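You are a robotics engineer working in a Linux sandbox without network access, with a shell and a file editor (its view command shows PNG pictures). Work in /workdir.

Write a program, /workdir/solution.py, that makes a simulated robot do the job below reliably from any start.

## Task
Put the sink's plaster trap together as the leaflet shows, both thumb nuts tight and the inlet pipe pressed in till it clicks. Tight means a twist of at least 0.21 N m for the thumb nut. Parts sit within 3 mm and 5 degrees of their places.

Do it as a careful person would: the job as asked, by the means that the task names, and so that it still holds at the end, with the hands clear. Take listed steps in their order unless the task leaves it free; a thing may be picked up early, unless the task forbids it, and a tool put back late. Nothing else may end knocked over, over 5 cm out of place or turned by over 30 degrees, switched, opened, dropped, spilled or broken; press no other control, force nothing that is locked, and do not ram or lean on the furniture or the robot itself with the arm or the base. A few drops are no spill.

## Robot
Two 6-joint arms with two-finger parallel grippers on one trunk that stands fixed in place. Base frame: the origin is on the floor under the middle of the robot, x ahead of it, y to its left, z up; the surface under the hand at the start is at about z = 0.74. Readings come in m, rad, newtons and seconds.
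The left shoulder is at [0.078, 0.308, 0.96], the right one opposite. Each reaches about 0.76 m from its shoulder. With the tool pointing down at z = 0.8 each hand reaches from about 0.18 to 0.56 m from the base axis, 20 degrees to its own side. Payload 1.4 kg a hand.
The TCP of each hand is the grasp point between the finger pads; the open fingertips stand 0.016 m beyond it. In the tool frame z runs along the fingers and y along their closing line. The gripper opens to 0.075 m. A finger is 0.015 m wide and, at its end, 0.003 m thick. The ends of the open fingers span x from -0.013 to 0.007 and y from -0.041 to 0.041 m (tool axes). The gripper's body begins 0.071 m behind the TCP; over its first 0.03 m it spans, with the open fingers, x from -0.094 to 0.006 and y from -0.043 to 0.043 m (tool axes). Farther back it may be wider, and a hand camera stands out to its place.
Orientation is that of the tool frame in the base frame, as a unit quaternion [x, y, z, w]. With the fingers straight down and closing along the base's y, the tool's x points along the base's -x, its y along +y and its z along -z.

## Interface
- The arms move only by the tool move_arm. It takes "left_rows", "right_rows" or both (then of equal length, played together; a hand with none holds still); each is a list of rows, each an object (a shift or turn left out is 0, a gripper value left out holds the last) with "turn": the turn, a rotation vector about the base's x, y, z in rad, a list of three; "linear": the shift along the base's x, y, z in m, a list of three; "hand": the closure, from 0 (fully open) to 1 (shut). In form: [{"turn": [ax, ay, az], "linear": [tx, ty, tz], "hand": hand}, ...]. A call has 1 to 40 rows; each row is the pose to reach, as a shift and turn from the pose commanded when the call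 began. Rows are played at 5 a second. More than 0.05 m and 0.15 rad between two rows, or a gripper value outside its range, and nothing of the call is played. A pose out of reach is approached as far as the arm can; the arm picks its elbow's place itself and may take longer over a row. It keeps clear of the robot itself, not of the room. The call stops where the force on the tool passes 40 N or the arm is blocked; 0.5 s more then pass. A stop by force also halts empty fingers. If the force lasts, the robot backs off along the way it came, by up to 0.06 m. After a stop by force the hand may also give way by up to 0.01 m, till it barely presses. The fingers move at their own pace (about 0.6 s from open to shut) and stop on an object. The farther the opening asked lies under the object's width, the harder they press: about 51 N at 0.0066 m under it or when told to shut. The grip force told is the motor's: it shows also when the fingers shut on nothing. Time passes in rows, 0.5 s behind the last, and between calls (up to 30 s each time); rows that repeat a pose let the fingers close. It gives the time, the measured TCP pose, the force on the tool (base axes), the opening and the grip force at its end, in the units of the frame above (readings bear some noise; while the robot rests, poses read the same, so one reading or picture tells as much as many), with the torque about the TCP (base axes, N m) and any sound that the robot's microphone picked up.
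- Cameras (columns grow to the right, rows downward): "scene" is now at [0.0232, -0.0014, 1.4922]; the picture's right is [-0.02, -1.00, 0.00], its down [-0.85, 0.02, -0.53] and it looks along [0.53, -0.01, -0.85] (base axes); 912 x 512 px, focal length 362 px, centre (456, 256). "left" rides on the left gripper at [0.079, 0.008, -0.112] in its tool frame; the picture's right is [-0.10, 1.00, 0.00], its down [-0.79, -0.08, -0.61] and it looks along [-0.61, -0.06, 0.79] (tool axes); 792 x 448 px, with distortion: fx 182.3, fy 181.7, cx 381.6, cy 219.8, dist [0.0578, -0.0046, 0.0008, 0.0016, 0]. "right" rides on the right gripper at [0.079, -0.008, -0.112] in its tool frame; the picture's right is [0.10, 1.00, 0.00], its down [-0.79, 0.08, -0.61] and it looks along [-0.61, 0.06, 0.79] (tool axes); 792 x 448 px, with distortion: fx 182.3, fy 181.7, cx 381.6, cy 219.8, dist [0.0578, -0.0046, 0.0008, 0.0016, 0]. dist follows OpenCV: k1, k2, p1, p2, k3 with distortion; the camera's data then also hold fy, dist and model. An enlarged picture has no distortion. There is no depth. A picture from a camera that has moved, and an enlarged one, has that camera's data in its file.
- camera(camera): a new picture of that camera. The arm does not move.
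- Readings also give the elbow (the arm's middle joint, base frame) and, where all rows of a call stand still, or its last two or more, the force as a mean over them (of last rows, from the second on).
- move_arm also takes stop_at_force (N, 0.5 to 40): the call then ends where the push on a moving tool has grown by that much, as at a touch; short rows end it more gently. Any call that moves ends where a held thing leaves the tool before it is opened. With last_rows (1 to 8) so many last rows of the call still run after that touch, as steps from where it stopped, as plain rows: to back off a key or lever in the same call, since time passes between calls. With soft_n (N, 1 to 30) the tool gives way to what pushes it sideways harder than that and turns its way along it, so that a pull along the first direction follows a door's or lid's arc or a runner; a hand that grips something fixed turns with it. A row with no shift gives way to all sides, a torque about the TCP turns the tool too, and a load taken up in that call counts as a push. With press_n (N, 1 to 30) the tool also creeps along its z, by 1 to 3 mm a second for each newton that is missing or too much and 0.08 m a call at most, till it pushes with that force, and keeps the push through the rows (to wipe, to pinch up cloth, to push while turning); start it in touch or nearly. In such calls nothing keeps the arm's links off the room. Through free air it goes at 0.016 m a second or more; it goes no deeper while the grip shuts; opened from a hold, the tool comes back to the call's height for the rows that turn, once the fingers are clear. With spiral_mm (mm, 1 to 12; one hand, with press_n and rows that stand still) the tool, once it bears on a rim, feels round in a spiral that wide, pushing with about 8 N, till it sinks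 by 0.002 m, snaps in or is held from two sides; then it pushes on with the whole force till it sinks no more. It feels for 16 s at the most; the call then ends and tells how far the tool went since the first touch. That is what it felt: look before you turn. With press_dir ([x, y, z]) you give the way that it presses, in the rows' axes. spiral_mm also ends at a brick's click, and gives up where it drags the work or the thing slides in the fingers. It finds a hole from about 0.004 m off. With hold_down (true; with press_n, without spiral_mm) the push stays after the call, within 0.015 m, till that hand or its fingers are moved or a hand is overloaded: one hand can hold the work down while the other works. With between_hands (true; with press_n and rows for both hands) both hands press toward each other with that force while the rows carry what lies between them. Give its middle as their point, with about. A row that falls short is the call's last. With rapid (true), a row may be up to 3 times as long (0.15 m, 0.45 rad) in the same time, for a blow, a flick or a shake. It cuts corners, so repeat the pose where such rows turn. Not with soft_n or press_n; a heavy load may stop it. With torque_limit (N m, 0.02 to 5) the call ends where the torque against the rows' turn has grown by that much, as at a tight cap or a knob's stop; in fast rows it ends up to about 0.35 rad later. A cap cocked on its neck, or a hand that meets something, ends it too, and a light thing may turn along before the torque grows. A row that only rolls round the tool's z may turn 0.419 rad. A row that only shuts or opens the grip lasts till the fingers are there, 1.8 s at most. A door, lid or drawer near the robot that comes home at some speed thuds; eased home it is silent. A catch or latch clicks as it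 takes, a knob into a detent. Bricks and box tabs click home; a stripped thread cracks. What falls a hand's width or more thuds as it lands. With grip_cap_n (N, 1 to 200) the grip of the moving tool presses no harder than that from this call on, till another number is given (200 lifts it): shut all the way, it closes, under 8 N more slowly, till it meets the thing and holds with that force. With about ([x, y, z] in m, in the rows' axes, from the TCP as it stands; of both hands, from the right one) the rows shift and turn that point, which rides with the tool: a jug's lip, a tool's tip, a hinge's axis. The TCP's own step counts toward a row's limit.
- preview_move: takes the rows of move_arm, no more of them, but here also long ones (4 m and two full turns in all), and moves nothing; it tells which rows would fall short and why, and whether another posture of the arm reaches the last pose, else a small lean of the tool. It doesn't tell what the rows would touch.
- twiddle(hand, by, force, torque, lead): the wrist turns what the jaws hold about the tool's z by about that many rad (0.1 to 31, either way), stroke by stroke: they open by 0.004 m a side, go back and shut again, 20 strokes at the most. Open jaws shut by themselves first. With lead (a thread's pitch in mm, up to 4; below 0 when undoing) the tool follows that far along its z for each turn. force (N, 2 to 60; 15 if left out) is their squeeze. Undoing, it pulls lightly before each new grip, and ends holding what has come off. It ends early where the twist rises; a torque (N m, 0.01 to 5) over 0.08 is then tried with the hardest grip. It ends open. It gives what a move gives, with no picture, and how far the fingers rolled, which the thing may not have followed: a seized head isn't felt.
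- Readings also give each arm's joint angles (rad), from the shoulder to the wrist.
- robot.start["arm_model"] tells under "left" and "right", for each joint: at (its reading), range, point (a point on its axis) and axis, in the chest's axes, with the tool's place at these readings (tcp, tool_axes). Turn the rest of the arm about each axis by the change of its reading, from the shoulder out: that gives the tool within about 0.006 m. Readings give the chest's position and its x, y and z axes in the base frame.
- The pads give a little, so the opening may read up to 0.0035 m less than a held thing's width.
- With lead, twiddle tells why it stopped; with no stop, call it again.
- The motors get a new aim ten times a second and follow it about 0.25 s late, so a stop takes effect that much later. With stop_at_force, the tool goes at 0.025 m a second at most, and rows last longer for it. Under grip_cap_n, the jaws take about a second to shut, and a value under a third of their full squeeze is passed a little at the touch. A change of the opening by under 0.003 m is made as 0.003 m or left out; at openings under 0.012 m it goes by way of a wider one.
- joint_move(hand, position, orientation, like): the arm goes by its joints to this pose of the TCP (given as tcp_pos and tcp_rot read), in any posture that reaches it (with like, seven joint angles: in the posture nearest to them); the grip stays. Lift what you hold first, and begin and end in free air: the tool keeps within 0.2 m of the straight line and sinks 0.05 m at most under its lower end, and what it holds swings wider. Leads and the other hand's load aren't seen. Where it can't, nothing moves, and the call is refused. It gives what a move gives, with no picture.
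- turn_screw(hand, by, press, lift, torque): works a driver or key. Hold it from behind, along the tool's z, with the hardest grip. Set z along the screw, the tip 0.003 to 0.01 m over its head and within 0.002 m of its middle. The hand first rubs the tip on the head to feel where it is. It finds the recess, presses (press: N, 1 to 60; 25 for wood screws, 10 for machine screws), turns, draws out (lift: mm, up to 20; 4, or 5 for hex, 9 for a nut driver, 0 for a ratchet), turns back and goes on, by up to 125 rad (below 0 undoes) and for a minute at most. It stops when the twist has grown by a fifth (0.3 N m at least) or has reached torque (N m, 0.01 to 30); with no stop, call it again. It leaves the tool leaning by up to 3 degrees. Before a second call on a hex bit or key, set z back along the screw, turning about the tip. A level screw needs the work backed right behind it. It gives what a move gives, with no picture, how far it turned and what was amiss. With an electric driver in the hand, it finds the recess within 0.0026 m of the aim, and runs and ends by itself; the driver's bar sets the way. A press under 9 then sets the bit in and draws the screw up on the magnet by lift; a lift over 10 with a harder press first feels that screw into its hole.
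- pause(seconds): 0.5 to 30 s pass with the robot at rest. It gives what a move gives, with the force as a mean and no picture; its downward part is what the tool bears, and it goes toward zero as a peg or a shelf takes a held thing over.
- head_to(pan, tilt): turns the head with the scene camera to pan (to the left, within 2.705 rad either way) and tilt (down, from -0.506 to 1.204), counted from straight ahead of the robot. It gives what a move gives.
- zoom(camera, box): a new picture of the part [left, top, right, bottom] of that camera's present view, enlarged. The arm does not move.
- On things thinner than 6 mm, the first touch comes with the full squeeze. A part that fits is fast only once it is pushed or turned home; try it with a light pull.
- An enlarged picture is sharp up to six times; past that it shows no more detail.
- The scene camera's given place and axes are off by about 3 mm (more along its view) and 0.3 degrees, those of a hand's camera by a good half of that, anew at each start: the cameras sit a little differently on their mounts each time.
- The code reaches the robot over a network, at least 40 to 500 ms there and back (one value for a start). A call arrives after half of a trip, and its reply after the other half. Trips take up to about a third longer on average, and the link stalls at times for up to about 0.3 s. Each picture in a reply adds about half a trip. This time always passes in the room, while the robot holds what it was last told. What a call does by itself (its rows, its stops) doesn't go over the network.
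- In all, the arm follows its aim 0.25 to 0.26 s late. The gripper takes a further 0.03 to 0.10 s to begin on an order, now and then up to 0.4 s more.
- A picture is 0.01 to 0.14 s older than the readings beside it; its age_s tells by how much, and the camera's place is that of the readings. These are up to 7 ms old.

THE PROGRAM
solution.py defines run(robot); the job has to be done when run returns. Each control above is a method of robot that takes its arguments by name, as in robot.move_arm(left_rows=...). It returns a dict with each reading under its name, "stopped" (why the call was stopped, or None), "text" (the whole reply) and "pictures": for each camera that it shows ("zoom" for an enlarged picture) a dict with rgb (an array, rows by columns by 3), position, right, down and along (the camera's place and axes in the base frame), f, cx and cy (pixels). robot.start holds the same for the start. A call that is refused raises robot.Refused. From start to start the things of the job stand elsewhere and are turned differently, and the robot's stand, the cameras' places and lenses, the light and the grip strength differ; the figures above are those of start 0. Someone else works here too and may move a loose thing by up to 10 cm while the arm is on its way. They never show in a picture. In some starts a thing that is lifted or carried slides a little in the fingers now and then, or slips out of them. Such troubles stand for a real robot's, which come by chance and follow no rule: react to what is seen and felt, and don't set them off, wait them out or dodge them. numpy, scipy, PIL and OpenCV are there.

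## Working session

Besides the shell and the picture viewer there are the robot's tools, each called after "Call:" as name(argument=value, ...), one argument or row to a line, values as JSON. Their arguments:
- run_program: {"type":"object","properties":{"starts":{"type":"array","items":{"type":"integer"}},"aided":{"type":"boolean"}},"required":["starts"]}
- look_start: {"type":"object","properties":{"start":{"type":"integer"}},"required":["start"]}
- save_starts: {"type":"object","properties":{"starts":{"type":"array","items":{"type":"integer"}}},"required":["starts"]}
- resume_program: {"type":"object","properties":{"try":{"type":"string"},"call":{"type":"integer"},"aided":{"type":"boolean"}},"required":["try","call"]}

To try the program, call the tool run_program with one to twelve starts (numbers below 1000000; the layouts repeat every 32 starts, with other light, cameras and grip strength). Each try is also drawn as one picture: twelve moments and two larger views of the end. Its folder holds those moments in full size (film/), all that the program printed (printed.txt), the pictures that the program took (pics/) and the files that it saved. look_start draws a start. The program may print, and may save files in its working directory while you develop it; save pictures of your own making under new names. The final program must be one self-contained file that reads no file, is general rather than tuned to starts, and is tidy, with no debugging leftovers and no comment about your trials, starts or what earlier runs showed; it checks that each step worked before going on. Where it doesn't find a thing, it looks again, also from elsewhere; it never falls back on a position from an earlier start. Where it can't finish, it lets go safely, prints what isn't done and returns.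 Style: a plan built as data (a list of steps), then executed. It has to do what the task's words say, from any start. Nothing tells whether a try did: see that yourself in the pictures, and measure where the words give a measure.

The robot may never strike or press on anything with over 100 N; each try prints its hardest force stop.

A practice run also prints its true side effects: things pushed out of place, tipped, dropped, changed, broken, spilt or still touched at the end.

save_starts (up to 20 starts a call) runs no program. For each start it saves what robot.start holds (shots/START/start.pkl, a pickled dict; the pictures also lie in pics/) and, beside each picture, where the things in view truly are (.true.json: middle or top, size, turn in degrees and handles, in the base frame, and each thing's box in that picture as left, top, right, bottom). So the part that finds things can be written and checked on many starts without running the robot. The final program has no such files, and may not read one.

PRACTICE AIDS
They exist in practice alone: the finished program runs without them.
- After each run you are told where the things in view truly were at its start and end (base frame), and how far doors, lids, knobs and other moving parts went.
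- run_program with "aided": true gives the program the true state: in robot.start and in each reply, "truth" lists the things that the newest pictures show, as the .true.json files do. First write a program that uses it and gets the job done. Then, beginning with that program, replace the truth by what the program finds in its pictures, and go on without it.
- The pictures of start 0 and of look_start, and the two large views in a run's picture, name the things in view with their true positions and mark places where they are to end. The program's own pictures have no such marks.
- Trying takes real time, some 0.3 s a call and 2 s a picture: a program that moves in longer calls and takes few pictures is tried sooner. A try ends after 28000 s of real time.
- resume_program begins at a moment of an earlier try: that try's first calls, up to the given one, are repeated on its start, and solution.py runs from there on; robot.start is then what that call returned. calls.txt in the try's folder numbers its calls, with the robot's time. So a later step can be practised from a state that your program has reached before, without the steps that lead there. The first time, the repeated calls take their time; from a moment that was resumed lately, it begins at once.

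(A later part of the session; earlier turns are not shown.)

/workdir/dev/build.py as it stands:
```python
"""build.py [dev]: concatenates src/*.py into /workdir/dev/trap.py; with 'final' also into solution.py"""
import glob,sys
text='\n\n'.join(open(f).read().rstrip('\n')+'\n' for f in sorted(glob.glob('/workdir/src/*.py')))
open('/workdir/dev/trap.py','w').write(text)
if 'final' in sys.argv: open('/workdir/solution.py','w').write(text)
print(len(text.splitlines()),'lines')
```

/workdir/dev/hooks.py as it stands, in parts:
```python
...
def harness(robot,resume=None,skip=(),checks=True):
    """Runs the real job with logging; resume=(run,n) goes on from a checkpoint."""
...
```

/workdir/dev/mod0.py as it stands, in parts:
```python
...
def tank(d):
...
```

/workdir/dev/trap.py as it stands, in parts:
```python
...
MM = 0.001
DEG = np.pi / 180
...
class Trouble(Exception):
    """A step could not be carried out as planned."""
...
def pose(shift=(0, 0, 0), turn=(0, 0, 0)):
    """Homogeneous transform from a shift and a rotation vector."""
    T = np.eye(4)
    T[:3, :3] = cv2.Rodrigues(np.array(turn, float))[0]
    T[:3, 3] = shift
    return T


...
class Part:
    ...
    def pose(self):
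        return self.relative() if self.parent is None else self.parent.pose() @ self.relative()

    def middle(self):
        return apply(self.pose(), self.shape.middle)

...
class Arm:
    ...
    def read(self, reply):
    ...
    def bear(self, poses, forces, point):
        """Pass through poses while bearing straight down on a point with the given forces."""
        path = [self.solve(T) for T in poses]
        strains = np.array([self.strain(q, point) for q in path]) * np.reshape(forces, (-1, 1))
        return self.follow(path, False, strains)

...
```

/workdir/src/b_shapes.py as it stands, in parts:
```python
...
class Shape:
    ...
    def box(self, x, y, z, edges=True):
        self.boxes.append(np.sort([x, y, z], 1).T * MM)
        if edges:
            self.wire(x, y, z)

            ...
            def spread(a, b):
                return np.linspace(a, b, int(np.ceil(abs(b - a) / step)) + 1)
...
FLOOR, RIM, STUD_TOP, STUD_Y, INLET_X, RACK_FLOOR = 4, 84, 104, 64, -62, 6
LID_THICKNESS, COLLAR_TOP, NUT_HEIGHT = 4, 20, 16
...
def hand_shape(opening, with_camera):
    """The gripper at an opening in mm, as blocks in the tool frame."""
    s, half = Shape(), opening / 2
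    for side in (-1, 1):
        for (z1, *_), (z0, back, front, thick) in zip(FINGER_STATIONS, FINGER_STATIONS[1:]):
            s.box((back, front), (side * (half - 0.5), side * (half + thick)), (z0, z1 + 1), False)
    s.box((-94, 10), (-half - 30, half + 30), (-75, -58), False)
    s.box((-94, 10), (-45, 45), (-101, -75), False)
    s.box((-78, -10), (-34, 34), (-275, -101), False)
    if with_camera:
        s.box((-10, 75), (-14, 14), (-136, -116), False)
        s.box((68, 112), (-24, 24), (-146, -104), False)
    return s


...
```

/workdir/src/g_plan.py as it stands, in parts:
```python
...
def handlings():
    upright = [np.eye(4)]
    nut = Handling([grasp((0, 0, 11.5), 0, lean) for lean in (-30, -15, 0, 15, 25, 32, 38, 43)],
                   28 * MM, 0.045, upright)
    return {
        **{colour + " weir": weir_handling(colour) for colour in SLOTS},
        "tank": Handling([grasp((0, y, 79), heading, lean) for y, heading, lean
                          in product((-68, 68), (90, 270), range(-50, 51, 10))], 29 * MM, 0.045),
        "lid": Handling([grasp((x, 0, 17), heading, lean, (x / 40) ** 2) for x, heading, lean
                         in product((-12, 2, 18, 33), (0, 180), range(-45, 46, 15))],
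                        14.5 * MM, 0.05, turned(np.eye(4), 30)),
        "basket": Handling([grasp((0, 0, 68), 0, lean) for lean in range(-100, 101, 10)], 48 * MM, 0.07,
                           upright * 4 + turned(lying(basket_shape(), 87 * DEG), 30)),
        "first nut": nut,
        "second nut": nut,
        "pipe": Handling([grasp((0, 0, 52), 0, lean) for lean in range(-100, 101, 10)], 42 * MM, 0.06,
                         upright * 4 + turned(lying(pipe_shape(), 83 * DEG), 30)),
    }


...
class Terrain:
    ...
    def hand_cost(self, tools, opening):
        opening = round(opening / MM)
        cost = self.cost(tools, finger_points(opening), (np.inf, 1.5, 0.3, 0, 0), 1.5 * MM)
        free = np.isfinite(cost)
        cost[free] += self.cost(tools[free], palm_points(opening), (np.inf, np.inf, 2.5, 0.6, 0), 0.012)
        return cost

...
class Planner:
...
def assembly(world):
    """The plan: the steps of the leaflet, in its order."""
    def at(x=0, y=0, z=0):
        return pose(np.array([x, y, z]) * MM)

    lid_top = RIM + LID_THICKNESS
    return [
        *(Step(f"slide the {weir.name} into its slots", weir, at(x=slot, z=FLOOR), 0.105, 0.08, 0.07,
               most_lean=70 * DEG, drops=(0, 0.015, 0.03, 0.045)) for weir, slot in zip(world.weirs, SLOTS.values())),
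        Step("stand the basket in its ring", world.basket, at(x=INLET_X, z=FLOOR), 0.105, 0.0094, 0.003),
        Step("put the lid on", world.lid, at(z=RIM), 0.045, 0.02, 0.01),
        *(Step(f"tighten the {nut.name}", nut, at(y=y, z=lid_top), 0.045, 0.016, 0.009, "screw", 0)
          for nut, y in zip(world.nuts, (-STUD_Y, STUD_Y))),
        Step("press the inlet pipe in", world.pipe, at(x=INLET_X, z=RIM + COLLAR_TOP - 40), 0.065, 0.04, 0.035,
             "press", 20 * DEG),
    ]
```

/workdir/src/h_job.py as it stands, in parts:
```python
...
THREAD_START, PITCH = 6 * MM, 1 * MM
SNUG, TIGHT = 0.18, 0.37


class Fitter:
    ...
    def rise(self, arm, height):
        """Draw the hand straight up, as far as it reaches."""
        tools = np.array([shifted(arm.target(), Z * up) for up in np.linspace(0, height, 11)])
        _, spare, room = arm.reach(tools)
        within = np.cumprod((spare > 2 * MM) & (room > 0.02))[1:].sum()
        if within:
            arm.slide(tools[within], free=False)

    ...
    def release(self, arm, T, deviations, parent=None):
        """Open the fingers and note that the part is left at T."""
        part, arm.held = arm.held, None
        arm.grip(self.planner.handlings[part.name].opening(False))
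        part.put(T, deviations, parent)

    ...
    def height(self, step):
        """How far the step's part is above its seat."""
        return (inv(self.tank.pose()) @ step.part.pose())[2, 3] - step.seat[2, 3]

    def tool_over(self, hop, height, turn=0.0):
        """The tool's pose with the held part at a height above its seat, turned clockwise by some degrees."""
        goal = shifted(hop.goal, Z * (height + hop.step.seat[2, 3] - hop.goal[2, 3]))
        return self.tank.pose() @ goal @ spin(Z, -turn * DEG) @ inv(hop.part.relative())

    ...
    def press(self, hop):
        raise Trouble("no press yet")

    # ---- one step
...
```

```bash
cd /workdir; cat src/c_vision.py; cat dev/tplan.py dev/lg.py dev/rec.py; cat solution.py | tail -50
```

```text
# ---------------------------------------------------------------- pictures

DIRECTIONS = 8
COLOURS = ("dark", "pale", "red", "green", "blue", "yellow")


def ramp(value, low, high):
    return np.clip((value - low) / (high - low), 0, 1)


def edge_strength(slope, brightness):
    """How surely a slope of brightness per pixel is an edge, from 0 to 1."""
    contrast = (slope / (0.012 * brightness + 1.2)) ** 2
    return contrast / (contrast + 2) * (contrast > 0.5)


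def widen(image, radius, rows=True):
    size = 2 * int(round(radius)) + 1
    kernel = cv2.getStructuringElement(cv2.MORPH_ELLIPSE, (size, size)) if rows else np.ones((1, size))
    return cv2.blur(cv2.dilate(image, kernel), kernel.shape[::-1])


class View:
    """One picture without distortion, with the pose that its camera reported."""

    def __init__(self, camera, picture):
        self.camera = camera
        self.reported = from_axes(*(picture[key] for key in ("right", "down", "along", "position")))
        self.focal = picture["f"]
        self.centre = np.array([picture["cx"], picture["cy"]]) - 0.5
        self.rgb = cv2.GaussianBlur(np.asarray(picture["rgb"], np.float32), (0, 0), 0.8)
        self.size = np.array(self.rgb.shape[1::-1])

    def pixels(self, C, points):
        """Where points show that are given in a frame with the pose C before the camera."""
        p = apply(C, points)
        return p[..., :2] / np.maximum(p[..., 2:], 0.01) * self.focal + self.centre

    def shows(self, pixels, margin=4):
        return ((pixels > margin) & (pixels < self.size - 1 - margin)).all(-1)

    def outline(self, shape, C, step):
        """Visible edge points of a shape, their pixels and the edges' normals in the picture."""
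        points, directions = shape.edges(inv(C)[:3, 3], step)
        pixels = self.pixels(C, points)
        along = self.pixels(C, points + directions * 1e-4) - pixels
        normals = along[:, ::-1] * (-1, 1) / (np.linalg.norm(along, axis=1)[:, None] + 1e-12)
        return points, pixels, normals

    def edges_across(self, pixels, normals, reach):
        """Offsets and strengths of the edges on a line across each of the pixels."""
        steps = np.arange(-reach - 2, reach + 3)
        line = pixels[:, None] + normals[:, None] * steps[:, None]
        profile = 0
        for aside in (-2, 0, 2):
            spots = (line + normals[:, None, ::-1] * (-aside, aside)).astype(np.float32)
            profile += cv2.remap(self.rgb, spots, None, cv2.INTER_LINEAR,
                                 borderMode=cv2.BORDER_REPLICATE) / 3
        change = profile[:, 2:] - profile[:, :-2]
        slope = np.sqrt(np.einsum("ijk,ijk->ij", change, change) / 12)
        before, here, after = slope[:, :-2], slope[:, 1:-1], slope[:, 2:]
        peak = (here >= before) & (here > after)
        offsets = steps[2:-2] + peak * 0.5 * (before - after) / np.minimum(before - 2 * here + after, -1e-6)
        return offsets, (peak * edge_strength(here, profile[:, 2:-2, 1])).astype(np.float32)

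    def balanced(self):
        """The picture relative to the colour of the table, which is its commonest light one."""
        sample = self.rgb[::8, ::8].reshape(-1, 3)
        order = np.argsort(sample.min(1))
        return self.rgb / np.median(sample[order[len(order) * 6 // 10:len(order) * 9 // 10]], 0)

    def colours(self):
        """How well each pixel belongs to each of the colour classes."""
        r, g, b = self.balanced().transpose(2, 0, 1)
        light = (r + g + b) / 3 + 0.05
        return np.array([1 - ramp(light, 0.45, 0.7), ramp(light, 0.55, 0.8),
                         ramp((r - np.maximum(g, b)) / light, 0.25, 0.6),
                         ramp((g - np.maximum(r, b)) / light, 0.1, 0.3),
                         ramp((b - np.maximum(r, g)) / light, 0.2, 0.5),
                         ramp((np.minimum(r, g) - b) / light, 0.35, 0.7)], np.float32)

    def slopes(self):
        """Edge strength and the direction of the edge's normal at each pixel."""
        dx, dy = (cv2.Sobel(self.rgb, cv2.CV_32F, *order, scale=1 / 8) for order in ((1, 0), (0, 1)))
        xx, yy, xy = (np.einsum("ijk,ijk->ij", a, b) / 3 for a, b in ((dx, dx), (dy, dy), (dx, dy)))
        return edge_strength(np.sqrt(xx + yy), self.rgb[..., 1]), np.arctan2(2 * xy, xx - yy) / 2


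# ---------------------------------------------------------------- fitting a shape to a picture

@dataclass
class Fit:
    """A pose before the camera, what the edges tell about it, and how well they bear it out."""
    C: np.ndarray
    information: np.ndarray
    pull: np.ndarray
    support: float
    shown: float


def edge_model(view, shape, C, hidden):
    """The edge points in view, and how their pixels move across the edges with a twist of C."""
    points, pixels, normals = view.outline(shape, C, shape.step)
    p = apply(C, points)
    keep = view.shows(pixels) & (p[:, 2] > 0.03) & ~hidden(p)
    points, pixels, normals, p = points[keep], pixels[keep], normals[keep], p[keep]
    scale = view.focal / p[:, 2:]
    across = scale * np.c_[normals, -(normals * p[:, :2]).sum(1) / p[:, 2]] @ C[:3, :3]
    blur = np.hypot(0.7, 0.15 * MM * scale)
    return pixels, normals, np.c_[across, np.cross(points, across)], blur, keep.mean()


def best_twist(view, pixels, normals, jacobian, blur, root):
    """Annealed random search for the twist, of covariance root @ root.T, that meets most edges."""
    rng = np.random.default_rng(0)
    some = rng.permutation(len(pixels))[:220]
    moves = (jacobian[some] @ root).astype(np.float32)
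    spread = np.linalg.norm(moves, axis=1).mean()
    reach = int(min(170, 3 * spread + 5))
    strengths = view.edges_across(pixels[some], normals[some], reach)[1]
    starts = np.arange(len(some)) * (2 * reach + 1)
    guesses = np.vstack([np.zeros(6), rng.normal(size=(int(min(4000, 300 * spread)), 6))])
    finest = max(blur.mean(), 1)
    width = max(spread / 5, finest)
    while True:
        spots = np.clip(guesses.astype(np.float32) @ moves.T + (reach + 0.5), 0, 2 * reach).astype(np.int32)
        met = widen(strengths, width, rows=False).ravel()[spots + starts].mean(1)
        best = guesses[np.argsort(0.006 * (guesses ** 2).sum(1) - met)[:50]]
        if width <= finest:
            return root @ best[0]
        width = max(width / 1.5, finest)
        scatter = np.linalg.cholesky(inv(moves.T @ moves / len(some) / width ** 2 + np.eye(6)))
        guesses = np.vstack([best, np.repeat(best, 30, 0) + rng.normal(size=(1500, 6)) @ scatter.T * 0.7])


def fit_edges(view, shape, expected, covariance, hidden):
    """Fit a shape that is expected at a pose before the camera; None where too little shows."""
    root = np.linalg.cholesky(covariance + 1e-12 * np.eye(6))
    prior, C = inv(root @ root.T), expected
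    for share in (1.0, 0.25, 0, 0):
        pixels, normals, jacobian, blur, shown = edge_model(view, shape, C, hidden)
        if len(pixels) < 20:
            return None
        if share:
            C = C @ twist(best_twist(view, pixels, normals, jacobian, blur, root * share))
            continue
        offsets, strengths = view.edges_across(pixels, normals, int(6 * blur.mean() + 6))
        x, away, rows = np.zeros(6), untwist(inv(expected) @ C), np.arange(len(pixels))
        for slack in (2.0, 1.5, 1.2, 1.0, 1.0):
            weights = strengths * np.exp(-0.5 * ((offsets - (jacobian @ x)[:, None]) / (slack * blur)) ** 2)
            nearest = weights.argmax(1)
            weight, offset = weights[rows, nearest], offsets[rows, nearest]
            trust = weight / (0.6 * blur[:, 0]) ** 2 * min(1, 20 / (weight.sum() + 1e-9))
            information = (jacobian.T * trust) @ jacobian
            x = np.linalg.solve(information + 0.1 * prior, (jacobian.T * trust) @ offset - 0.1 * prior @ away)
        C = C @ twist(x)
    chance = (strengths.mean(1) * 2.5 * blur[:, 0]).mean()
    pull = (jacobian.T * trust) @ (offset - jacobian @ x)
    return Fit(C, information, pull, weight.mean() - 0.5 * chance, shown)


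# ---------------------------------------------------------------- searching the table

class Search:
    """Looks for shapes on the table by sliding their colours and edges over one picture."""

    PAD = 160

    def __init__(self, view, camera_pose, region, cell=3 * MM):
        self.view, self.C, self.region, self.cell = view, inv(camera_pose), region, cell
        middle = np.append(np.mean(region, 0), TABLE)
        radius = max(1, 0.7 * cell * view.focal / apply(self.C, middle)[2])
        strength, normal = view.slopes()
        layers = [widen(strength * np.cos(normal - k * np.pi / DIRECTIONS) ** 8, radius)
                  for k in range(DIRECTIONS)]
        layers = list(layers - 0.7 * np.mean(layers, 0)) + [widen(c, radius / 2) for c in view.colours()]
        self.layers = np.pad(np.array(layers, np.float32), ((0, 0), (self.PAD,) * 2, (self.PAD,) * 2))

    def index(self, pixels, layer=0):
        column, row = np.rint(pixels).astype(np.int32).T
        return (layer * self.layers.shape[1] + row) * self.layers.shape[2] + column

    def score(self, cells, template):
        return self.layers.take(cells[:, None] + template, mode="clip").mean(1)

    def candidates(self, shape, rests, count, tile=0.09):
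        """The likeliest poses, best first; rests are the poses it can have at the table's origin."""
        grid = np.arange(-tile / 2, tile / 2, self.cell)
        shifts = np.array(list(product(grid, grid, [0])))
        corners = [np.arange(low + tile / 2, high + tile / 2, tile) for low, high in zip(*self.region)]
        found = []
        for x, y in product(*corners):
            middle = apply(rests[0], shape.middle) * Z + (x, y, TABLE)
            pixels = self.view.pixels(self.C, middle + shifts)
            shown = np.flatnonzero(self.view.shows(pixels))
            cells, anchor = self.index(pixels[shown] + self.PAD), self.view.pixels(self.C, middle)
            for T in shifted(rests, (x, y, TABLE)) if len(shown) else ():
                tint = np.min([self.score(cells, self.index(
                    self.view.pixels(self.C @ T, points) - anchor, DIRECTIONS + COLOURS.index(colour)))
                    for colour, points in shape.marks.items()], 0)
                likely = np.flatnonzero(tint > 0.55)
                if len(likely):
                    _, pixels, normals = self.view.outline(shape, self.C @ T, 2.5 * shape.step)
                    layer = np.rint(np.arctan2(*normals.T[::-1]) / np.pi * DIRECTIONS).astype(int) % DIRECTIONS
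                    score = self.score(cells[likely], self.index(pixels - anchor, layer)) * tint[likely]
                    for best in np.argsort(-score)[:1]:
                        found.append((score[best], shifted(T, shifts[shown[likely[best]]])))
        found.sort(key=lambda item: -item[0])
        chosen = []
        for score, T in found:
            if len(chosen) < count and all(
                    np.linalg.norm(apply(T, shape.middle) - apply(U, shape.middle)) > 0.02
                    or (shape.turn_between(T, U) > 40 * DEG) for _, U in chosen):
                chosen.append((score, T))
        return chosen
"""tplan.py world...: plans whole jobs offline; name:seed scatters the small parts anew."""
import os;os.environ['OMP_NUM_THREADS']='1'
import sys,time,pickle
from trap import *
import hooks
def brief(h,P):
    t=h.part.pose()@h.take;g=(h.goal if h.step is None else P.tank.pose()@h.goal);gt=g@inv(h.held);tl=lambda T:tilt_of(T@spin(Y,np.pi))/DEG
    sk=abs((yaw_of(inv(h.part.pose())@t@h.held)/DEG+90)%180-90) if 'weir' in h.part.name else 0
    return '%s:%s(%.0f%s s%.0f)>%s(%.0f s%.0f)'%(h.arm.side[0].upper(),h.part.name.split()[0],tl(t),' skew%.0f'%sk if sk>1 else '',h.arm.reach(t)[1]*1000,('seat+%.0f'%((h.goal-h.step.seat)[2,3]*1000)).replace('+0','') if h.step else '%.0f,%.0f,%s'%(*g[:2,3]*1000,'y%.0f'%(yaw_of(g)/DEG) if h.part.name in('tank','lid') else 'ly' if tilt_of(g)>1 else 'up'),tl(gt),h.arm.reach(gt)[1]*1000)
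def scatter(w,rng):
    fam2=abs(abs(yaw_of(w.tank.pose()))-np.pi)<.5;parts=[w.basket,*w.nuts,w.pipe]
    for p in parts: p.lose()
    for p in parts:
        while True:
            x,y=(rng.uniform(.24,.45),rng.uniform(-.23,.17)) if fam2 else (rng.uniform(.26,.7 if p in w.nuts else .66),w.tank.pose()[1,3]-rng.uniform(.12,.25))
            T=on_table(x,y,rng.uniform(0,6.3))@(lying(p.shape,83*DEG) if p is w.pipe else np.eye(4))
            if w.on_top(T[:3,3],.025) and Terrain(*map(surface,w.known())).cost(T[None],surface(p,np.eye(4),True),(1,1,1,1,0))[0]==0: break
        p.put(T,loose(1,1))
def plan(name):
    run,*seed=name.split(':');w=pickle.load(open('/tmp/009_start%s.pkl'%run,'rb'))
    if seed: scatter(w,np.random.default_rng(int(seed[0])))
    f=Fitter.__new__(Fitter);f.world,f.tank=w,w.tank;P=f.planner=Planner(w);steps=assembly(w);out=[];worst=0
    for a in w.arms.values(): a.read_joints=PARK.copy()
    while steps and len(out)<30:
        s=steps[0];t=time.time()
        if not s.part.known(): out.append('MISSING '+s.part.name);steps.pop(0);continue
        try: h=f.next_hop(steps)
        except Trouble: out.append('NONE '+s.part.name+hooks.short(s.part.pose()));steps.pop(0);continue
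        worst=max(worst,time.time()-t);out.append(brief(h,P))
        if h.step: h.part.put(w.tank.pose()@s.seat,spread(1,1),w.tank);steps.pop(0)
        else: h.part.put(h.goal,loose(1,1))
    return '== %s (%d hops, %.0fs) '%(name,len(out),worst)+' '.join(out if '-v' in sys.argv else [o for o in out if o[:2] not in('L:','R:')])
if __name__=='__main__':
    from multiprocessing import Pool
    for l in Pool(2).imap(plan,[a for a in sys.argv[1:] if a[0]!='-']): print(l,flush=True)
"""lg.py run [from-call [to-call]] [-v]: the log, without the routine lines"""
import sys,re,glob
args=[a for a in sys.argv[1:] if a[0]!='-'];verbose='-v' in sys.argv;brief='-b' in sys.argv
for path in sorted(glob.glob('/workdir/runs/'+args[0]+'*/log.txt')):
    print('==',path.split('/')[-2]);n=0;lo=int(args[1]) if len(args)>1 else 0;hi=int(args[2]) if len(args)>2 else 1e9;sect=''
    for l in open(path):
        l=l.rstrip();m=re.search(r'#(\d+)|CHECKPOINT (\d+)',l);s=l.strip()
        if m: n=int(m.group(1) or m.group(2))
        if not lo<=n<=hi: continue
        if re.fullmatch('[A-Z_]+',s): sect=s
        if not verbose:
            if s.startswith(('known','offsets')) or re.fullmatch('[A-Z_]+',s): continue
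            if s.startswith('. #'):
                m=re.search(r'sup (\S+) shown (\S+) d \[(.*)\] r (\S+)',s)
                if not m or brief or (float(m.group(1))>.35 and max(abs(float(x)) for x in m.group(3).split())<5): continue
            elif s.startswith(('go','slide','grip','shake','bear')) and 'STOP' not in s and 'ound' not in s and (brief or sect not in('SEAT','ENTER','SCREW','PRESS','TIGHTEN','START_THREAD')): continue
            if s.startswith('HOP'): s=re.sub(r' q\[[^\]]*\]','',s)
            if s.startswith('> '): print(s[2:],end=' ');continue
            if s.startswith('CHECK'): print('ck',n,end='  ');continue
        print(re.sub(r' +',' ',s if not verbose else l).replace('[ ','[')[:200 if not s.startswith('known') else 600])
"""Recording and replaying proxies for the robot."""
import pickle,glob,os,numpy as np
from PIL import Image
def strip(r):
    r=dict(r)
    if r.get('pictures'): r['pictures']={k:{a:b for a,b in p.items() if a!='rgb'} for k,p in r['pictures'].items()}
    return r
class Recorder:
    def __init__(s,robot):
        s.robot=robot;s.start=robot.start;s.Refused=robot.Refused;s.f=open('rec.pkl','wb');s.n=0
        pickle.dump(('start',{},strip(robot.start)),s.f)
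    def __getattr__(s,name):
        def call(**kw):
            try: r=getattr(s.robot,name)(**kw)
            except s.Refused as e:
                pickle.dump((name,kw,{'refused':str(e)}),s.f);s.f.flush();s.n+=1;raise
            pickle.dump((name,kw,strip(r)),s.f);s.f.flush();s.n+=1;s.last=r
            return r
        return call
def load(run,rgb=True):
    out=[];f=open(run+'/rec.pkl','rb')
    while True:
        try: out.append(pickle.load(f))
        except EOFError: break
    files=[f for f in sorted(glob.glob(run+'/pics/*.png'),key=lambda f:int(os.path.basename(f).split('_')[0])) if '/000_' not in f]
    need=[p for n,kw,r in out[1:] for p in (r.get('pictures') or {}).values()]
    for p,f in zip(need[::-1],files[::-1]): p['file']=f
    return out
def rgb(p): return np.array(Image.open(p['file']).convert('RGB'))
def filled(r):
    r=dict(r)
    if r.get('pictures'): r['pictures']={k:dict(p,rgb=rgb(p)) if 'file' in p else p for k,p in r['pictures'].items()}
    return r
class Replay:
    """Serves the recorded replies in order; raises StopIteration where the calls part."""
    Refused=RuntimeError
    def __init__(s,run):
        s.L=load('/workdir/runs/'+run);s.k=0;s.n=0;s.start=dict(s.L[0][2])
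        if s.start.get('pictures'): s.start['pictures']={c:dict(p,rgb=np.zeros((512,912,3) if c in('scene','zoom') else (448,792,3),np.uint8)) for c,p in s.start['pictures'].items()}
    def __getattr__(s,name):
        def call(**kw):
            s.k+=1;s.n+=1
            if s.k>=len(s.L) or s.L[s.k][0]!=name: raise StopIteration('%d: %s'%(s.n,name))
            return filled(s.L[s.k][2])
        return call
import os;os.environ['OMP_NUM_THREADS']='1'
import sys; sys.path.insert(0,'/workdir/dev')
from trap import *
import rec,hooks,time,traceback
def press(self,hop):
    arm,w=hop.arm,self.world;hooks.checkpoint(self,hop)
    def tell(r,what):
        print('>>',what,'h %.1f'%(self.height(hop.step)*1000),'F',np.array(r[arm.side+'_wrist_force']),'w %.1f'%(arm.opening*1000),'tilt %.1f'%(tilt_of(hop.part.pose())/DEG),r.get('heard') or '',r['stopped'] or '');hooks.truth(w,'pipe')
    for F in (2,2,2,2,5,8,12,16,20,24,28,32):
        h=self.height(hop.step)
        tell(arm.bear([self.tool_over(hop,h-x) for x in (.001,.002,.003,.004,.004)] if F==2 else [self.tool_over(hop,h)]*5,F,hop.part.middle()),F)
    arm.bear([arm.pose()]*3,[20,10,0],hop.part.middle())
    self.release(arm,hop.part.pose(),spread((1,1,3),2),self.tank);self.rise(arm,.04);w.look(arm.side,self.guides()+[hop.part]);print('pipe',hooks.short(hop.part.relative()));hooks.truth(w,'pipe')
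    raise SystemExit
Fitter.press=press
def run(robot):
    try: hooks.harness(robot,('016_start1',177),skip=('first nut','second nut'))
    except SystemExit: pass
```

View /workdir/start0/pics/000_scene.png

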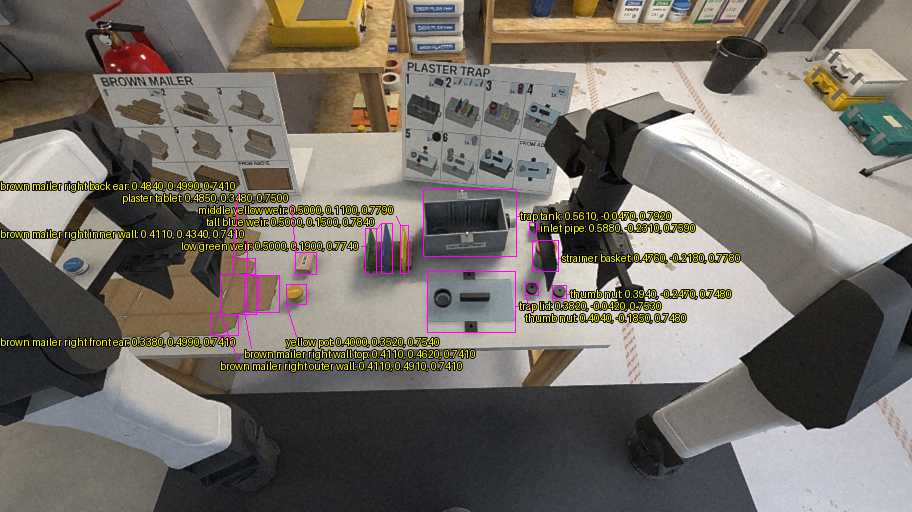

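```bash
cd /workdir; ls runs/028_start1 runs/028_start1/film | head -50; tail -30 runs/028_start1/log.txt | cut -c1-200; ls pics; ls shots/0 shots/0/pics
```

```text
runs/028_start1:
calls.txt
ck_192.pkl
ck_207.pkl
ck_222.pkl
film
film.png
log.txt
ov
pics
printed.txt
rec.pkl
solution.py

runs/028_start1/film:
00_362s.png
01_402s.png
02_424s.png
03_453s.png
04_457s.png
05_459s.png
06_462s.png
07_464s.png
08_468s.png
09_471s.png
10_473s.png
11_478s.png
>> 8 h 24.9 F [-1.6 -2.3  5.3] w 40.6 tilt 0.0  
    TRUTH tank [0.363, -0.073, 0.792] -104.0 0 | inlet pipe [-62.4  -1.4 119. ] y-71.0 t0
    bear #235 r at [369.8  -4.  887.9] err [-0.5 -0.8 -0.8] F [-2.1 -1.8 10. ] w 40.6 in tank (-60.9 -0.3 88.1 y150.0 t0.2)
>> 12 h 24.1 F [-2.1 -1.8 10. ] w 40.6 tilt 0.1  
    TRUTH tank [0.363, -0.073, 0.792] -104.0 0 | inlet pipe [-62.4  -1.4 119. ] y-71.0 t0
    bear #237 r at [369.7  -3.6 887.2] err [-0.5 -0.4 -0.7] F [-0.9 -1.  15.2] w 40.6 in tank (-61.1 -0.6 87.4 y150.0 t0.5)
>> 16 h 23.4 F [-0.9 -1.  15.2] w 40.6 tilt 0.4  
    TRUTH tank [0.363, -0.073, 0.792] -104.0 0 | inlet pipe [-62.4  -1.4 119. ] y-71.0 t0
    bear #239 r at [369.6  -4.4 885.5] err [-0.6 -1.2 -1.7] F [-1.  -1.3 20. ] w 40.6 sound snap in tank (-60.3 -0.4 85.7 y150.0 t0.4)
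>> 20 h 21.7 F [-1.  -1.3 20. ] w 40.6 tilt 0.3 snap 
    TRUTH tank [0.362, -0.073, 0.792] -104.0 0 | inlet pipe [-62.7  -0.4 118. ] y-71.0 t0
    bear #241 r at [368.6  -4.9 883.7] err [-1.6 -1.7 -1.8] F [-1.4 -1.3 24.8] w 40.6 in tank (-59.5 -1.5 83.9 y150.0 t0.6)
>> 24 h 19.9 F [-1.4 -1.3 24.8] w 40.6 tilt 0.5  
    TRUTH tank [0.362, -0.073, 0.792] -104.0 0 | inlet pipe [-62.7  -0.4 118. ] y-71.0 t0
    bear #243 r at [367.7  -5.9 878.9] err [-2.5 -2.7 -4.8] F [-1.2 -2.3 26.9] w 40.6 in tank (-57.5 -2.6 79.1 y150.1 t1.5)
>> 28 h 15.1 F [-1.2 -2.3 26.9] w 40.6 tilt 1.4  
    TRUTH tank [0.363, -0.073, 0.792] -104.0 0 | inlet pipe [-62.4  -1.4 118. ] y-71.0 t0
    bear #245 r at [367.8  -6.2 877.8] err [-2.4 -3.  -1.1] F [-0.8 -1.2 32.7] w 40.6 in tank (-57.3 -2.3 77.9 y150.1 t1.4)
>> 32 h 13.9 F [-0.8 -1.2 32.7] w 40.6 tilt 1.3  
    TRUTH tank [0.363, -0.073, 0.792] -104.0 0 | inlet pipe [-62.4  -1.4 118. ] y-71.0 t0
    bear #247 r at [370.   -3.4 888. ] err [ 2.3  2.8 10.2] F [-3.6 -3.7  2.7] w 40.6 in tank (-61.4 -0.2 88.2 y150.0 t0.4)
    RELEASE
      grip #248 r at [370.6  -3.6 888. ] err [ 2.9  2.6 10.2] F [-1.1 -1.6  1. ] w 50.6
    slide #249 r at [367.8  -5.6 917.1] err [ 0.2  0.5 -0.8] F [-3.2 -3.9 -1.8] w 50.6
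    . #250 right lid: sup 0.68 shown 0.73 d [ 0.4 -0.1  0.7] r 0.2
    . #250 right tank: sup 0.62 shown 0.03 d [-0.5 -0.8  1.1] r 0.7
    . #250 right pipe: sup 0.43 shown 0.85 d [-0.1 -0.5  0.9] r 0.4
    . #250 right pipe: sup 0.43 shown 0.85 d [-0.1 -0.5  0.8] r 0.4
pipe (-60.8 -0.4 89.0 y150.0 t0.6)
    TRUTH tank [0.363, -0.073, 0.792] -104.0 0 | inlet pipe [-61.4  -1.2 118. ] y-71.0 t0
shots/0:
pics
start.pkl

shots/0/pics:
000_left.json
000_left.png
000_left.true.json
000_right.json
000_right.png
000_right.true.json
000_scene.json
000_scene.png
000_scene.true.json
```

View /workdir/runs/028_start1/film.png

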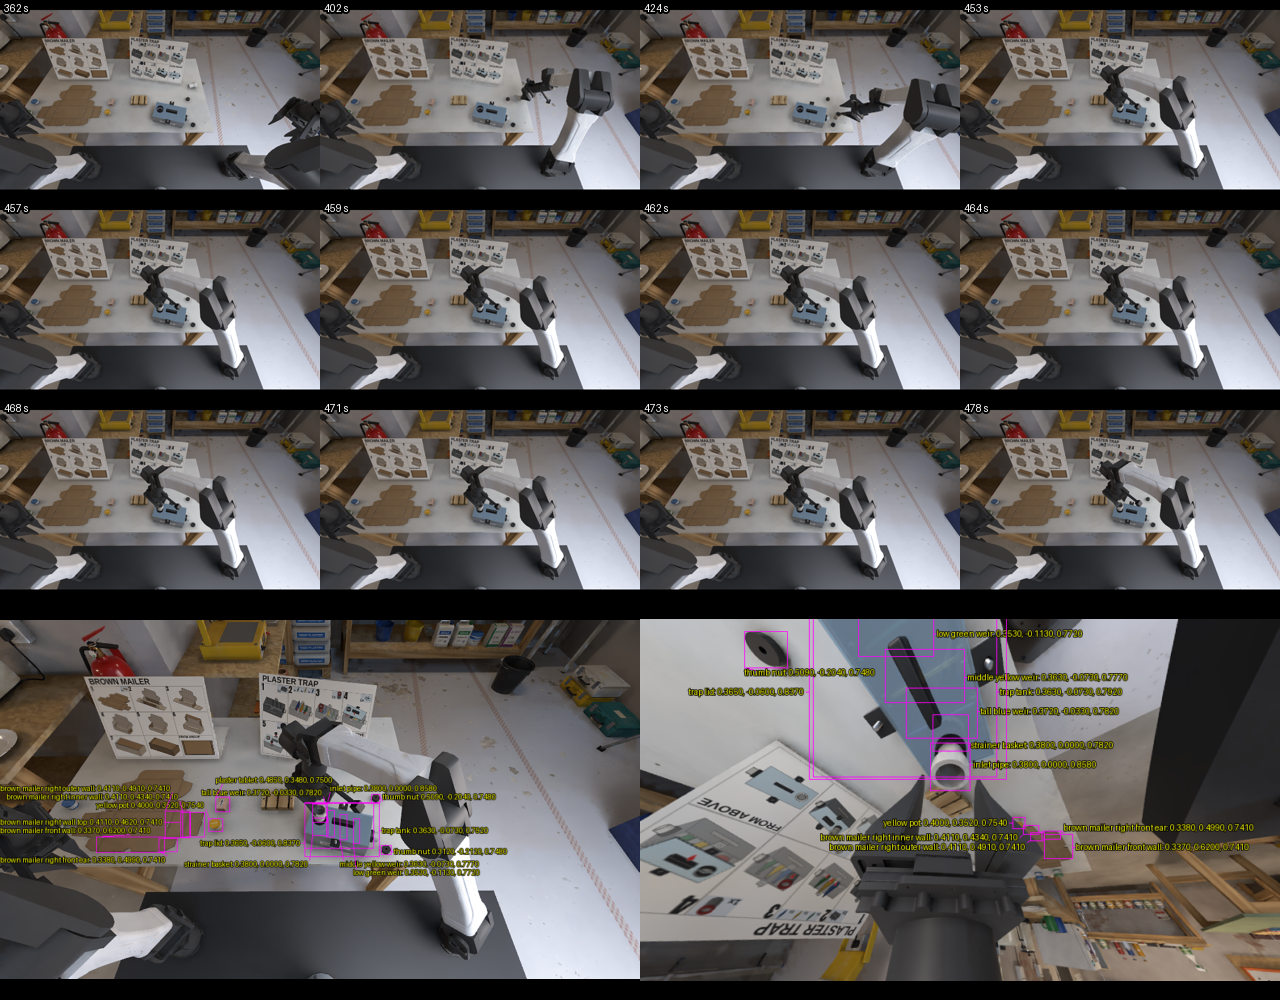

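```bash
cd /workdir; python3 - <<'EOF'
import re
def sub(path,a,b):
    s=open(path).read();assert s.count(a)==1,(path,a,s.count(a));open(path,'w').write(s.replace(a,b))
sub('src/b_shapes.py','s.box((68, 112), (-24, 24), (-146, -104), False)','s.box((62, 101), (-24, 24), (-146, -110), False)')
sub('src/g_plan.py','(np.inf, np.inf, 2.5, 0.6, 0), 0.012)','(np.inf, np.inf, 2.5, 0.6, 0), 7 * MM)')
sub('src/g_plan.py','(-30, -15, 0, 15, 25, 32, 38, 43)','(-30, -15, 0, 15, 25, 32, 38, 44, 50)')
sub('src/g_plan.py','''at(x=INLET_X, z=RIM + COLLAR_TOP - 40), 0.065, 0.04, 0.035,
             "press", 20 * DEG),''','''at(x=INLET_X, z=lid_top + 1), 0.045, 0.015, 0.006,
             "press", 20 * DEG),''')
sub('src/h_job.py','''        raise Trouble("no press yet")
''','''        """Push harder and harder till the part is heard to click."""
        arm, part, step = hop.arm, hop.part, hop.step
        self.world.sounds.clear()
        for force in (5, 12, 18, 22, 26, 30, 34):
            arm.bear([self.tool_over(hop, self.height(step) - MM)] * 4, force, part.middle())
            if clicked := CLICKS & set(self.world.sounds):
                break
        arm.bear([arm.pose()] * 3, np.linspace(0.6, 0, 3) * force, part.middle())
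        self.release(arm, self.tank.pose() @ hop.goal, spread((1, 1, 3), 2), self.tank)
        self.rise(arm, 0.035)
        if not clicked:
            raise Trouble(f"the {part.name} does not click")
''')
sub('src/h_job.py','SNUG, TIGHT = 0.18, 0.37\n','SNUG, TIGHT = 0.18, 0.37\nCLICKS = {"click", "snap"}\n')
EOF
cat > /tmp/sub.py <<'EOF'
def sub(path,a,b):
    path='/workdir/src/'+path if '/' not in path else path
    s=open(path).read();assert s.count(a)==1,(path,a,s.count(a));open(path,'w').write(s.replace(a,b))
EOF
cp /tmp/sub.py dev/sub.py
python3 dev/build.py
cat dev/head.py - > solution.py <<'EOF'
def run(robot): hooks.harness(robot,('016_start1',177))
EOF
```

```text
1903 lines
```

Call:
resume_program(
  try="016_start1",
  call=177,
)

```text
start 1: the program ran to its end; ended at 1142 s after 374 calls; force stops 0; side effects: none; picture: runs/029_start1/film.png
truly, at the start (base frame, m): trap tank middle [0.559, -0.057, 0.792], turned -89.0 degrees; tall blue weir middle [0.5, 0.15, 0.784], turned -90.0 degrees; middle yellow weir middle [0.5, 0.11, 0.779], turned -90.0 degrees; low green weir middle [0.5, 0.19, 0.774], turned -90.0 degrees; strainer basket middle [0.543, -0.284, 0.778], turned 108.0 degrees; trap lid middle [0.381, -0.044, 0.753], turned -92.0 degrees; thumb nut middle [0.509, -0.204, 0.748], turned 101.0 degrees; thumb nut middle [0.312, -0.212, 0.748], turned 162.0 degrees; inlet pipe middle [0.631, -0.254, 0.759], turned 103.0 degrees; brown mailer right front ear middle [0.338, 0.499, 0.741], turned to -0.0 degrees (shut 90.0, open 0.0); yellow pot middle [0.4, 0.352, 0.754], turned -78.0 degrees; brown mailer right inner wall middle [0.411, 0.434, 0.741], turned to 0.0 degrees (shut 90.0, open 0.0); brown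 mailer right wall top middle [0.411, 0.462, 0.741], turned to 0.0 degrees (shut 90.0, open 0.0); brown mailer right outer wall middle [0.411, 0.491, 0.741], turned to -0.0 degrees (shut 90.0, open 0.0); plaster tablet middle [0.485, 0.348, 0.75], turned -4.0 degrees; brown mailer front wall middle [0.337, 0.62, 0.741], turned to 0.0 degrees (shut 90.0, open 0.0)
truly, at the end (base frame, m): trap tank middle [0.359, -0.067, 0.792], turned -115.0 degrees; tall blue weir middle [0.376, -0.028, 0.782], turned -115.0 degrees; middle yellow weir middle [0.359, -0.066, 0.777], turned -115.0 degrees; low green weir middle [0.342, -0.104, 0.772], turned -115.0 degrees; strainer basket middle [0.392, 0.002, 0.782], turned 159.0 degrees; trap lid middle [0.365, -0.055, 0.837], turned -115.0 degrees; thumb nut middle [0.423, -0.081, 0.837], turned -125.0 degrees; thumb nut middle [0.307, -0.027, 0.837], turned -41.0 degrees; inlet pipe middle [0.392, 0.001, 0.858], turned -91.0 degrees; brown mailer right front ear middle [0.338, 0.499, 0.741], turned to -0.0 degrees (shut 90.0, open 0.0); brown mailer front wall middle [0.337, 0.62, 0.741], turned to 0.0 degrees (shut 90.0, open 0.0); yellow pot middle [0.4, 0.352, 0.754], turned -78.0 degrees; brown mailer right wall top middle [0.411, 0.462, 0.741], turned to 0.0 degrees (shut 90.0, open 0.0); brown mailer right inner wall middle [0.411, 0.434, 0.741], turned to 0.0 degrees (shut 90.0, open 0.0); brown mailer right outer wall middle [0.411, 0.491, 0.741], turned to -0.0 degrees (shut 90.0, open 0.0); brown mailer middle [0.411, 0.62, 0.741], turned -90.0 degrees
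truly, parts that move: brown mailer right front ear turns from 90 (shut) to 0 (open) degrees: -0 at the start, -0 to -0 on the way, -0 at the end; brown mailer right inner wall turns from 90 (shut) to 0 (open) degrees: 0 at the start, 0 to 0 on the way, 0 at the end; brown mailer right wall top turns from 90 (shut) to 0 (open) degrees: 0 at the start, 0 to 0 on the way, 0 at the end; brown mailer right outer wall turns from 90 (shut) to 0 (open) degrees: -0 at the start, -0 to -0 on the way, -0 at the end; brown mailer front wall turns from 90 (shut) to 0 (open) degrees: 0 at the start, 0 to 0 on the way, 0 at the end
```

```bash
cd /workdir; python3 dev/lg.py 029 -b | cut -c1-260
```

```text
== 029_start1
HOP right first nut take(305.8 -210.3 759.4 y-88.8 t0.1) spare 275 -> seat (296.5 -44.8 828.4 y46.1 t0.2) spare 120
-44:0.07 -3:0.08 37:0.07 80:0.06 -44:0.05 -3:0.09 37:0.08 80:0.06 -44:0.09 -3:0.05 37:0.07 80:0.03 -44:0.08 -3:0.06 37:0.05 80:0.07 -44:0.05 -3:0.06 38:0.04 80:0.01 -44:0.07 -3:0.08 37:0.08 80:0.01 -44:0.07 -3:0.10 37:0.07 80:0.04 -44:0.07 -3:0.06 37:0.06 80:0
DONE tighten the first nut #339 t 0
ck 339  HOP right second nut take(500.5 -202.7 759.4 y-30.0 t0.1) spare 44 -> seat (412.5 -89.2 828.8 y49.4 t0.3) spare 62
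-44:0.05 -3:0.07 38:0.06 81:0.06 -44:0.10 -3:0.04 38:0.08 82:0.05 -44:0.08 -3:0.09 39:0.05 81:0.03 -44:0.06 -3:0.06 39:0.05 82:0.05 -44:0.05 -3:0.04 39:0.05 81:0.08 -44:0.05 -3:0.05 39:0.06 81:0.06 -44:0.05 -3:0.06 38:0.06 82:0.04 -44:0.10 -3:0.05 38:0.09 82:0
DONE tighten the second nut #497 t 0
ck 497  HOP right pipe take(627.4 -275.9 770.2 y100.4 t22.7) spare 31 -> spot (474.4 -220.1 756.0 y125.5 t83.0) spare 106
ck 512  HOP right pipe take(445.9 -270.2 765.5 y58.8 t53.0) spare 224 -> spot (310.0 -245.0 740.0 y-105.0 t0.0) spare 299
ck 527  HOP right pipe take(307.1 -243.8 799.5 y15.0 t10.0) spare 260 -> seat (384.8 1.4 829.5 y35.1 t0.2) spare 57
bear #545 r at [381.8 -1.9 885.7] err [0.2 -1.7 -1. ] F [2.1 1.8 19.9] w 40.6 sound snap in tank (-60.4 1.2 85.1 y150.0 t0.4)
off pipe [0.9 -0.4 0.4] True
DONE press the inlet pipe in #551 t 0
```

```bash
cd /workdir; grep -E '^ *> |STROKE|nut: sup' runs/029_start1/log.txt | sed -e 's/^ *> //' -e 's/ *STROKE/\n/' -e 's/ *\. #\([0-9]*\) right .* nut: sup \([0-9.]*\) shown \([0-9.]*\) d \(.*\) r.*/#\1 s\2 \4/' | tr '\n' ' ' | sed 's/  #/\n#/g' | tr -s ' ' | cut -c1-150; grep -E "off |TRUTH" runs/029_start1/log.txt; cat runs/029_start1/calls.txt | awk 'NR%40==0' | cut -c1-100
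```

```text
 . #178 scene first nut: sup 0.75 shown 1.00 d [ 0.1 0. -0.3] r 0.0 . #178 scene second nut: sup 0.76 shown 1.00 d [ 0.2 -0.1 -0.3] r 0.1 #180 s0.66 [
#197 s0.66 [-0.5 -0.1 0.8] -44:0.07 -3:0.08 37:0.07 80:0.06 
#208 s0.66 [-0.3 -0.3 -0. ] -44:0.05 -3:0.09 37:0.08 80:0.06 
#219 s0.66 [ 0.3 -0.5 0.5] -44:0.09 -3:0.05 37:0.07 80:0.03 
#230 s0.65 [ 0.1 -0.3 0.3] -44:0.08 -3:0.06 37:0.05 80:0.07 
#241 s0.65 [ 0.4 -0.1 0.6] -44:0.05 -3:0.06 38:0.04 80:0.01 
#252 s0.64 [ 0.2 -0.1 0.4] -44:0.07 -3:0.08 37:0.08 80:0.01 
#263 s0.63 [0.3 0.1 0.3] -44:0.07 -3:0.10 37:0.07 80:0.04 
#274 s0.63 [ 0.4 -0. 0.5] -44:0.07 -3:0.06 37:0.06 80:0.05 
#285 s0.63 [ 0.3 -0.2 0.6] -44:0.06 -3:0.09 38:0.06 80:0.04 
#296 s0.63 [ 0.1 -0.1 0.2] -44:0.10 -3:0.09 37:0.08 80:0.04 
#307 s0.61 [-0.1 0. -0.1] -44:0.05 -3:0.11 37:0.07 80:0.11 
#318 s0.64 [ 0. 0.1 -0.4] -45:0.31 
#326 s0.71 [ 0.1 -0.2 0.8] -18:0.32 -5:0.31 10:0.15 21:0.64 #337 s0.69 [0.1 0.1 0. ] . #339 scene first nut: sup 0.60 shown 1.00 d [ 0.3 -0.1 -0.7] r 
#358 s0.68 [0.3 0.2 1.3] -44:0.05 -3:0.07 38:0.06 81:0.06 
#369 s0.72 [-0. -0.2 0.2] -44:0.10 -3:0.04 38:0.08 82:0.05 
#380 s0.71 [ 0.1 -0.1 0.2] -44:0.08 -3:0.09 39:0.05 81:0.03 
#391 s0.69 [ 0.1 -0.1 0.2] -44:0.06 -3:0.06 39:0.05 82:0.05 
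#402 s0.70 [-0.4 0.2 -0. ] -44:0.05 -3:0.04 39:0.05 81:0.08 
#413 s0.70 [-0.7 0.5 -0.4] -44:0.05 -3:0.05 39:0.06 81:0.06 
#424 s0.71 [-0.6 0.4 -0.9] -44:0.05 -3:0.06 38:0.06 82:0.04 
#435 s0.70 [-0.5 0.3 -0.9] -44:0.10 -3:0.05 38:0.09 82:0.02 
#446 s0.71 [-0.5 0.3 -0.9] -44:0.04 -3:0.06 38:0.07 81:0.06 
#457 s0.69 [-0.4 0.3 -0.7] -44:0.06 -3:0.06 39:0.04 81:0.03 
#468 s0.69 [-0.4 0.3 -0.9] -44:0.07 -3:0.08 39:0.05 81:0.12 
#479 s0.69 [-0.4 0.3 -1.2] -46:0.44 
#487 s0.75 [-0.4 0.5 -0.9] -19:0.46 #495 s0.73 [-0.6 0.1 -0.9] . #497 scene second nut: sup 0.67 shown 1.00 d [-0.2 0. 0.1] r 0.4 
off first nut [0.4 0.8 0.7] True
off second nut [0.7 0.  0.6] True
off pipe [ 0.9 -0.4  0.4] True
40 63.0 s zoom
80 153.3 s zoom
120 245.2 s zoom
160 332.5 s zoom
200 414.4 s move_arm
240 505.8 s move_arm
280 591.2 s move_arm
320 677.9 s move_arm
360 748.6 s move_arm
400 835.8 s move_arm
440 925.4 s move_arm
480 1014.1 s move_arm
520 1085.6 s move_arm
```

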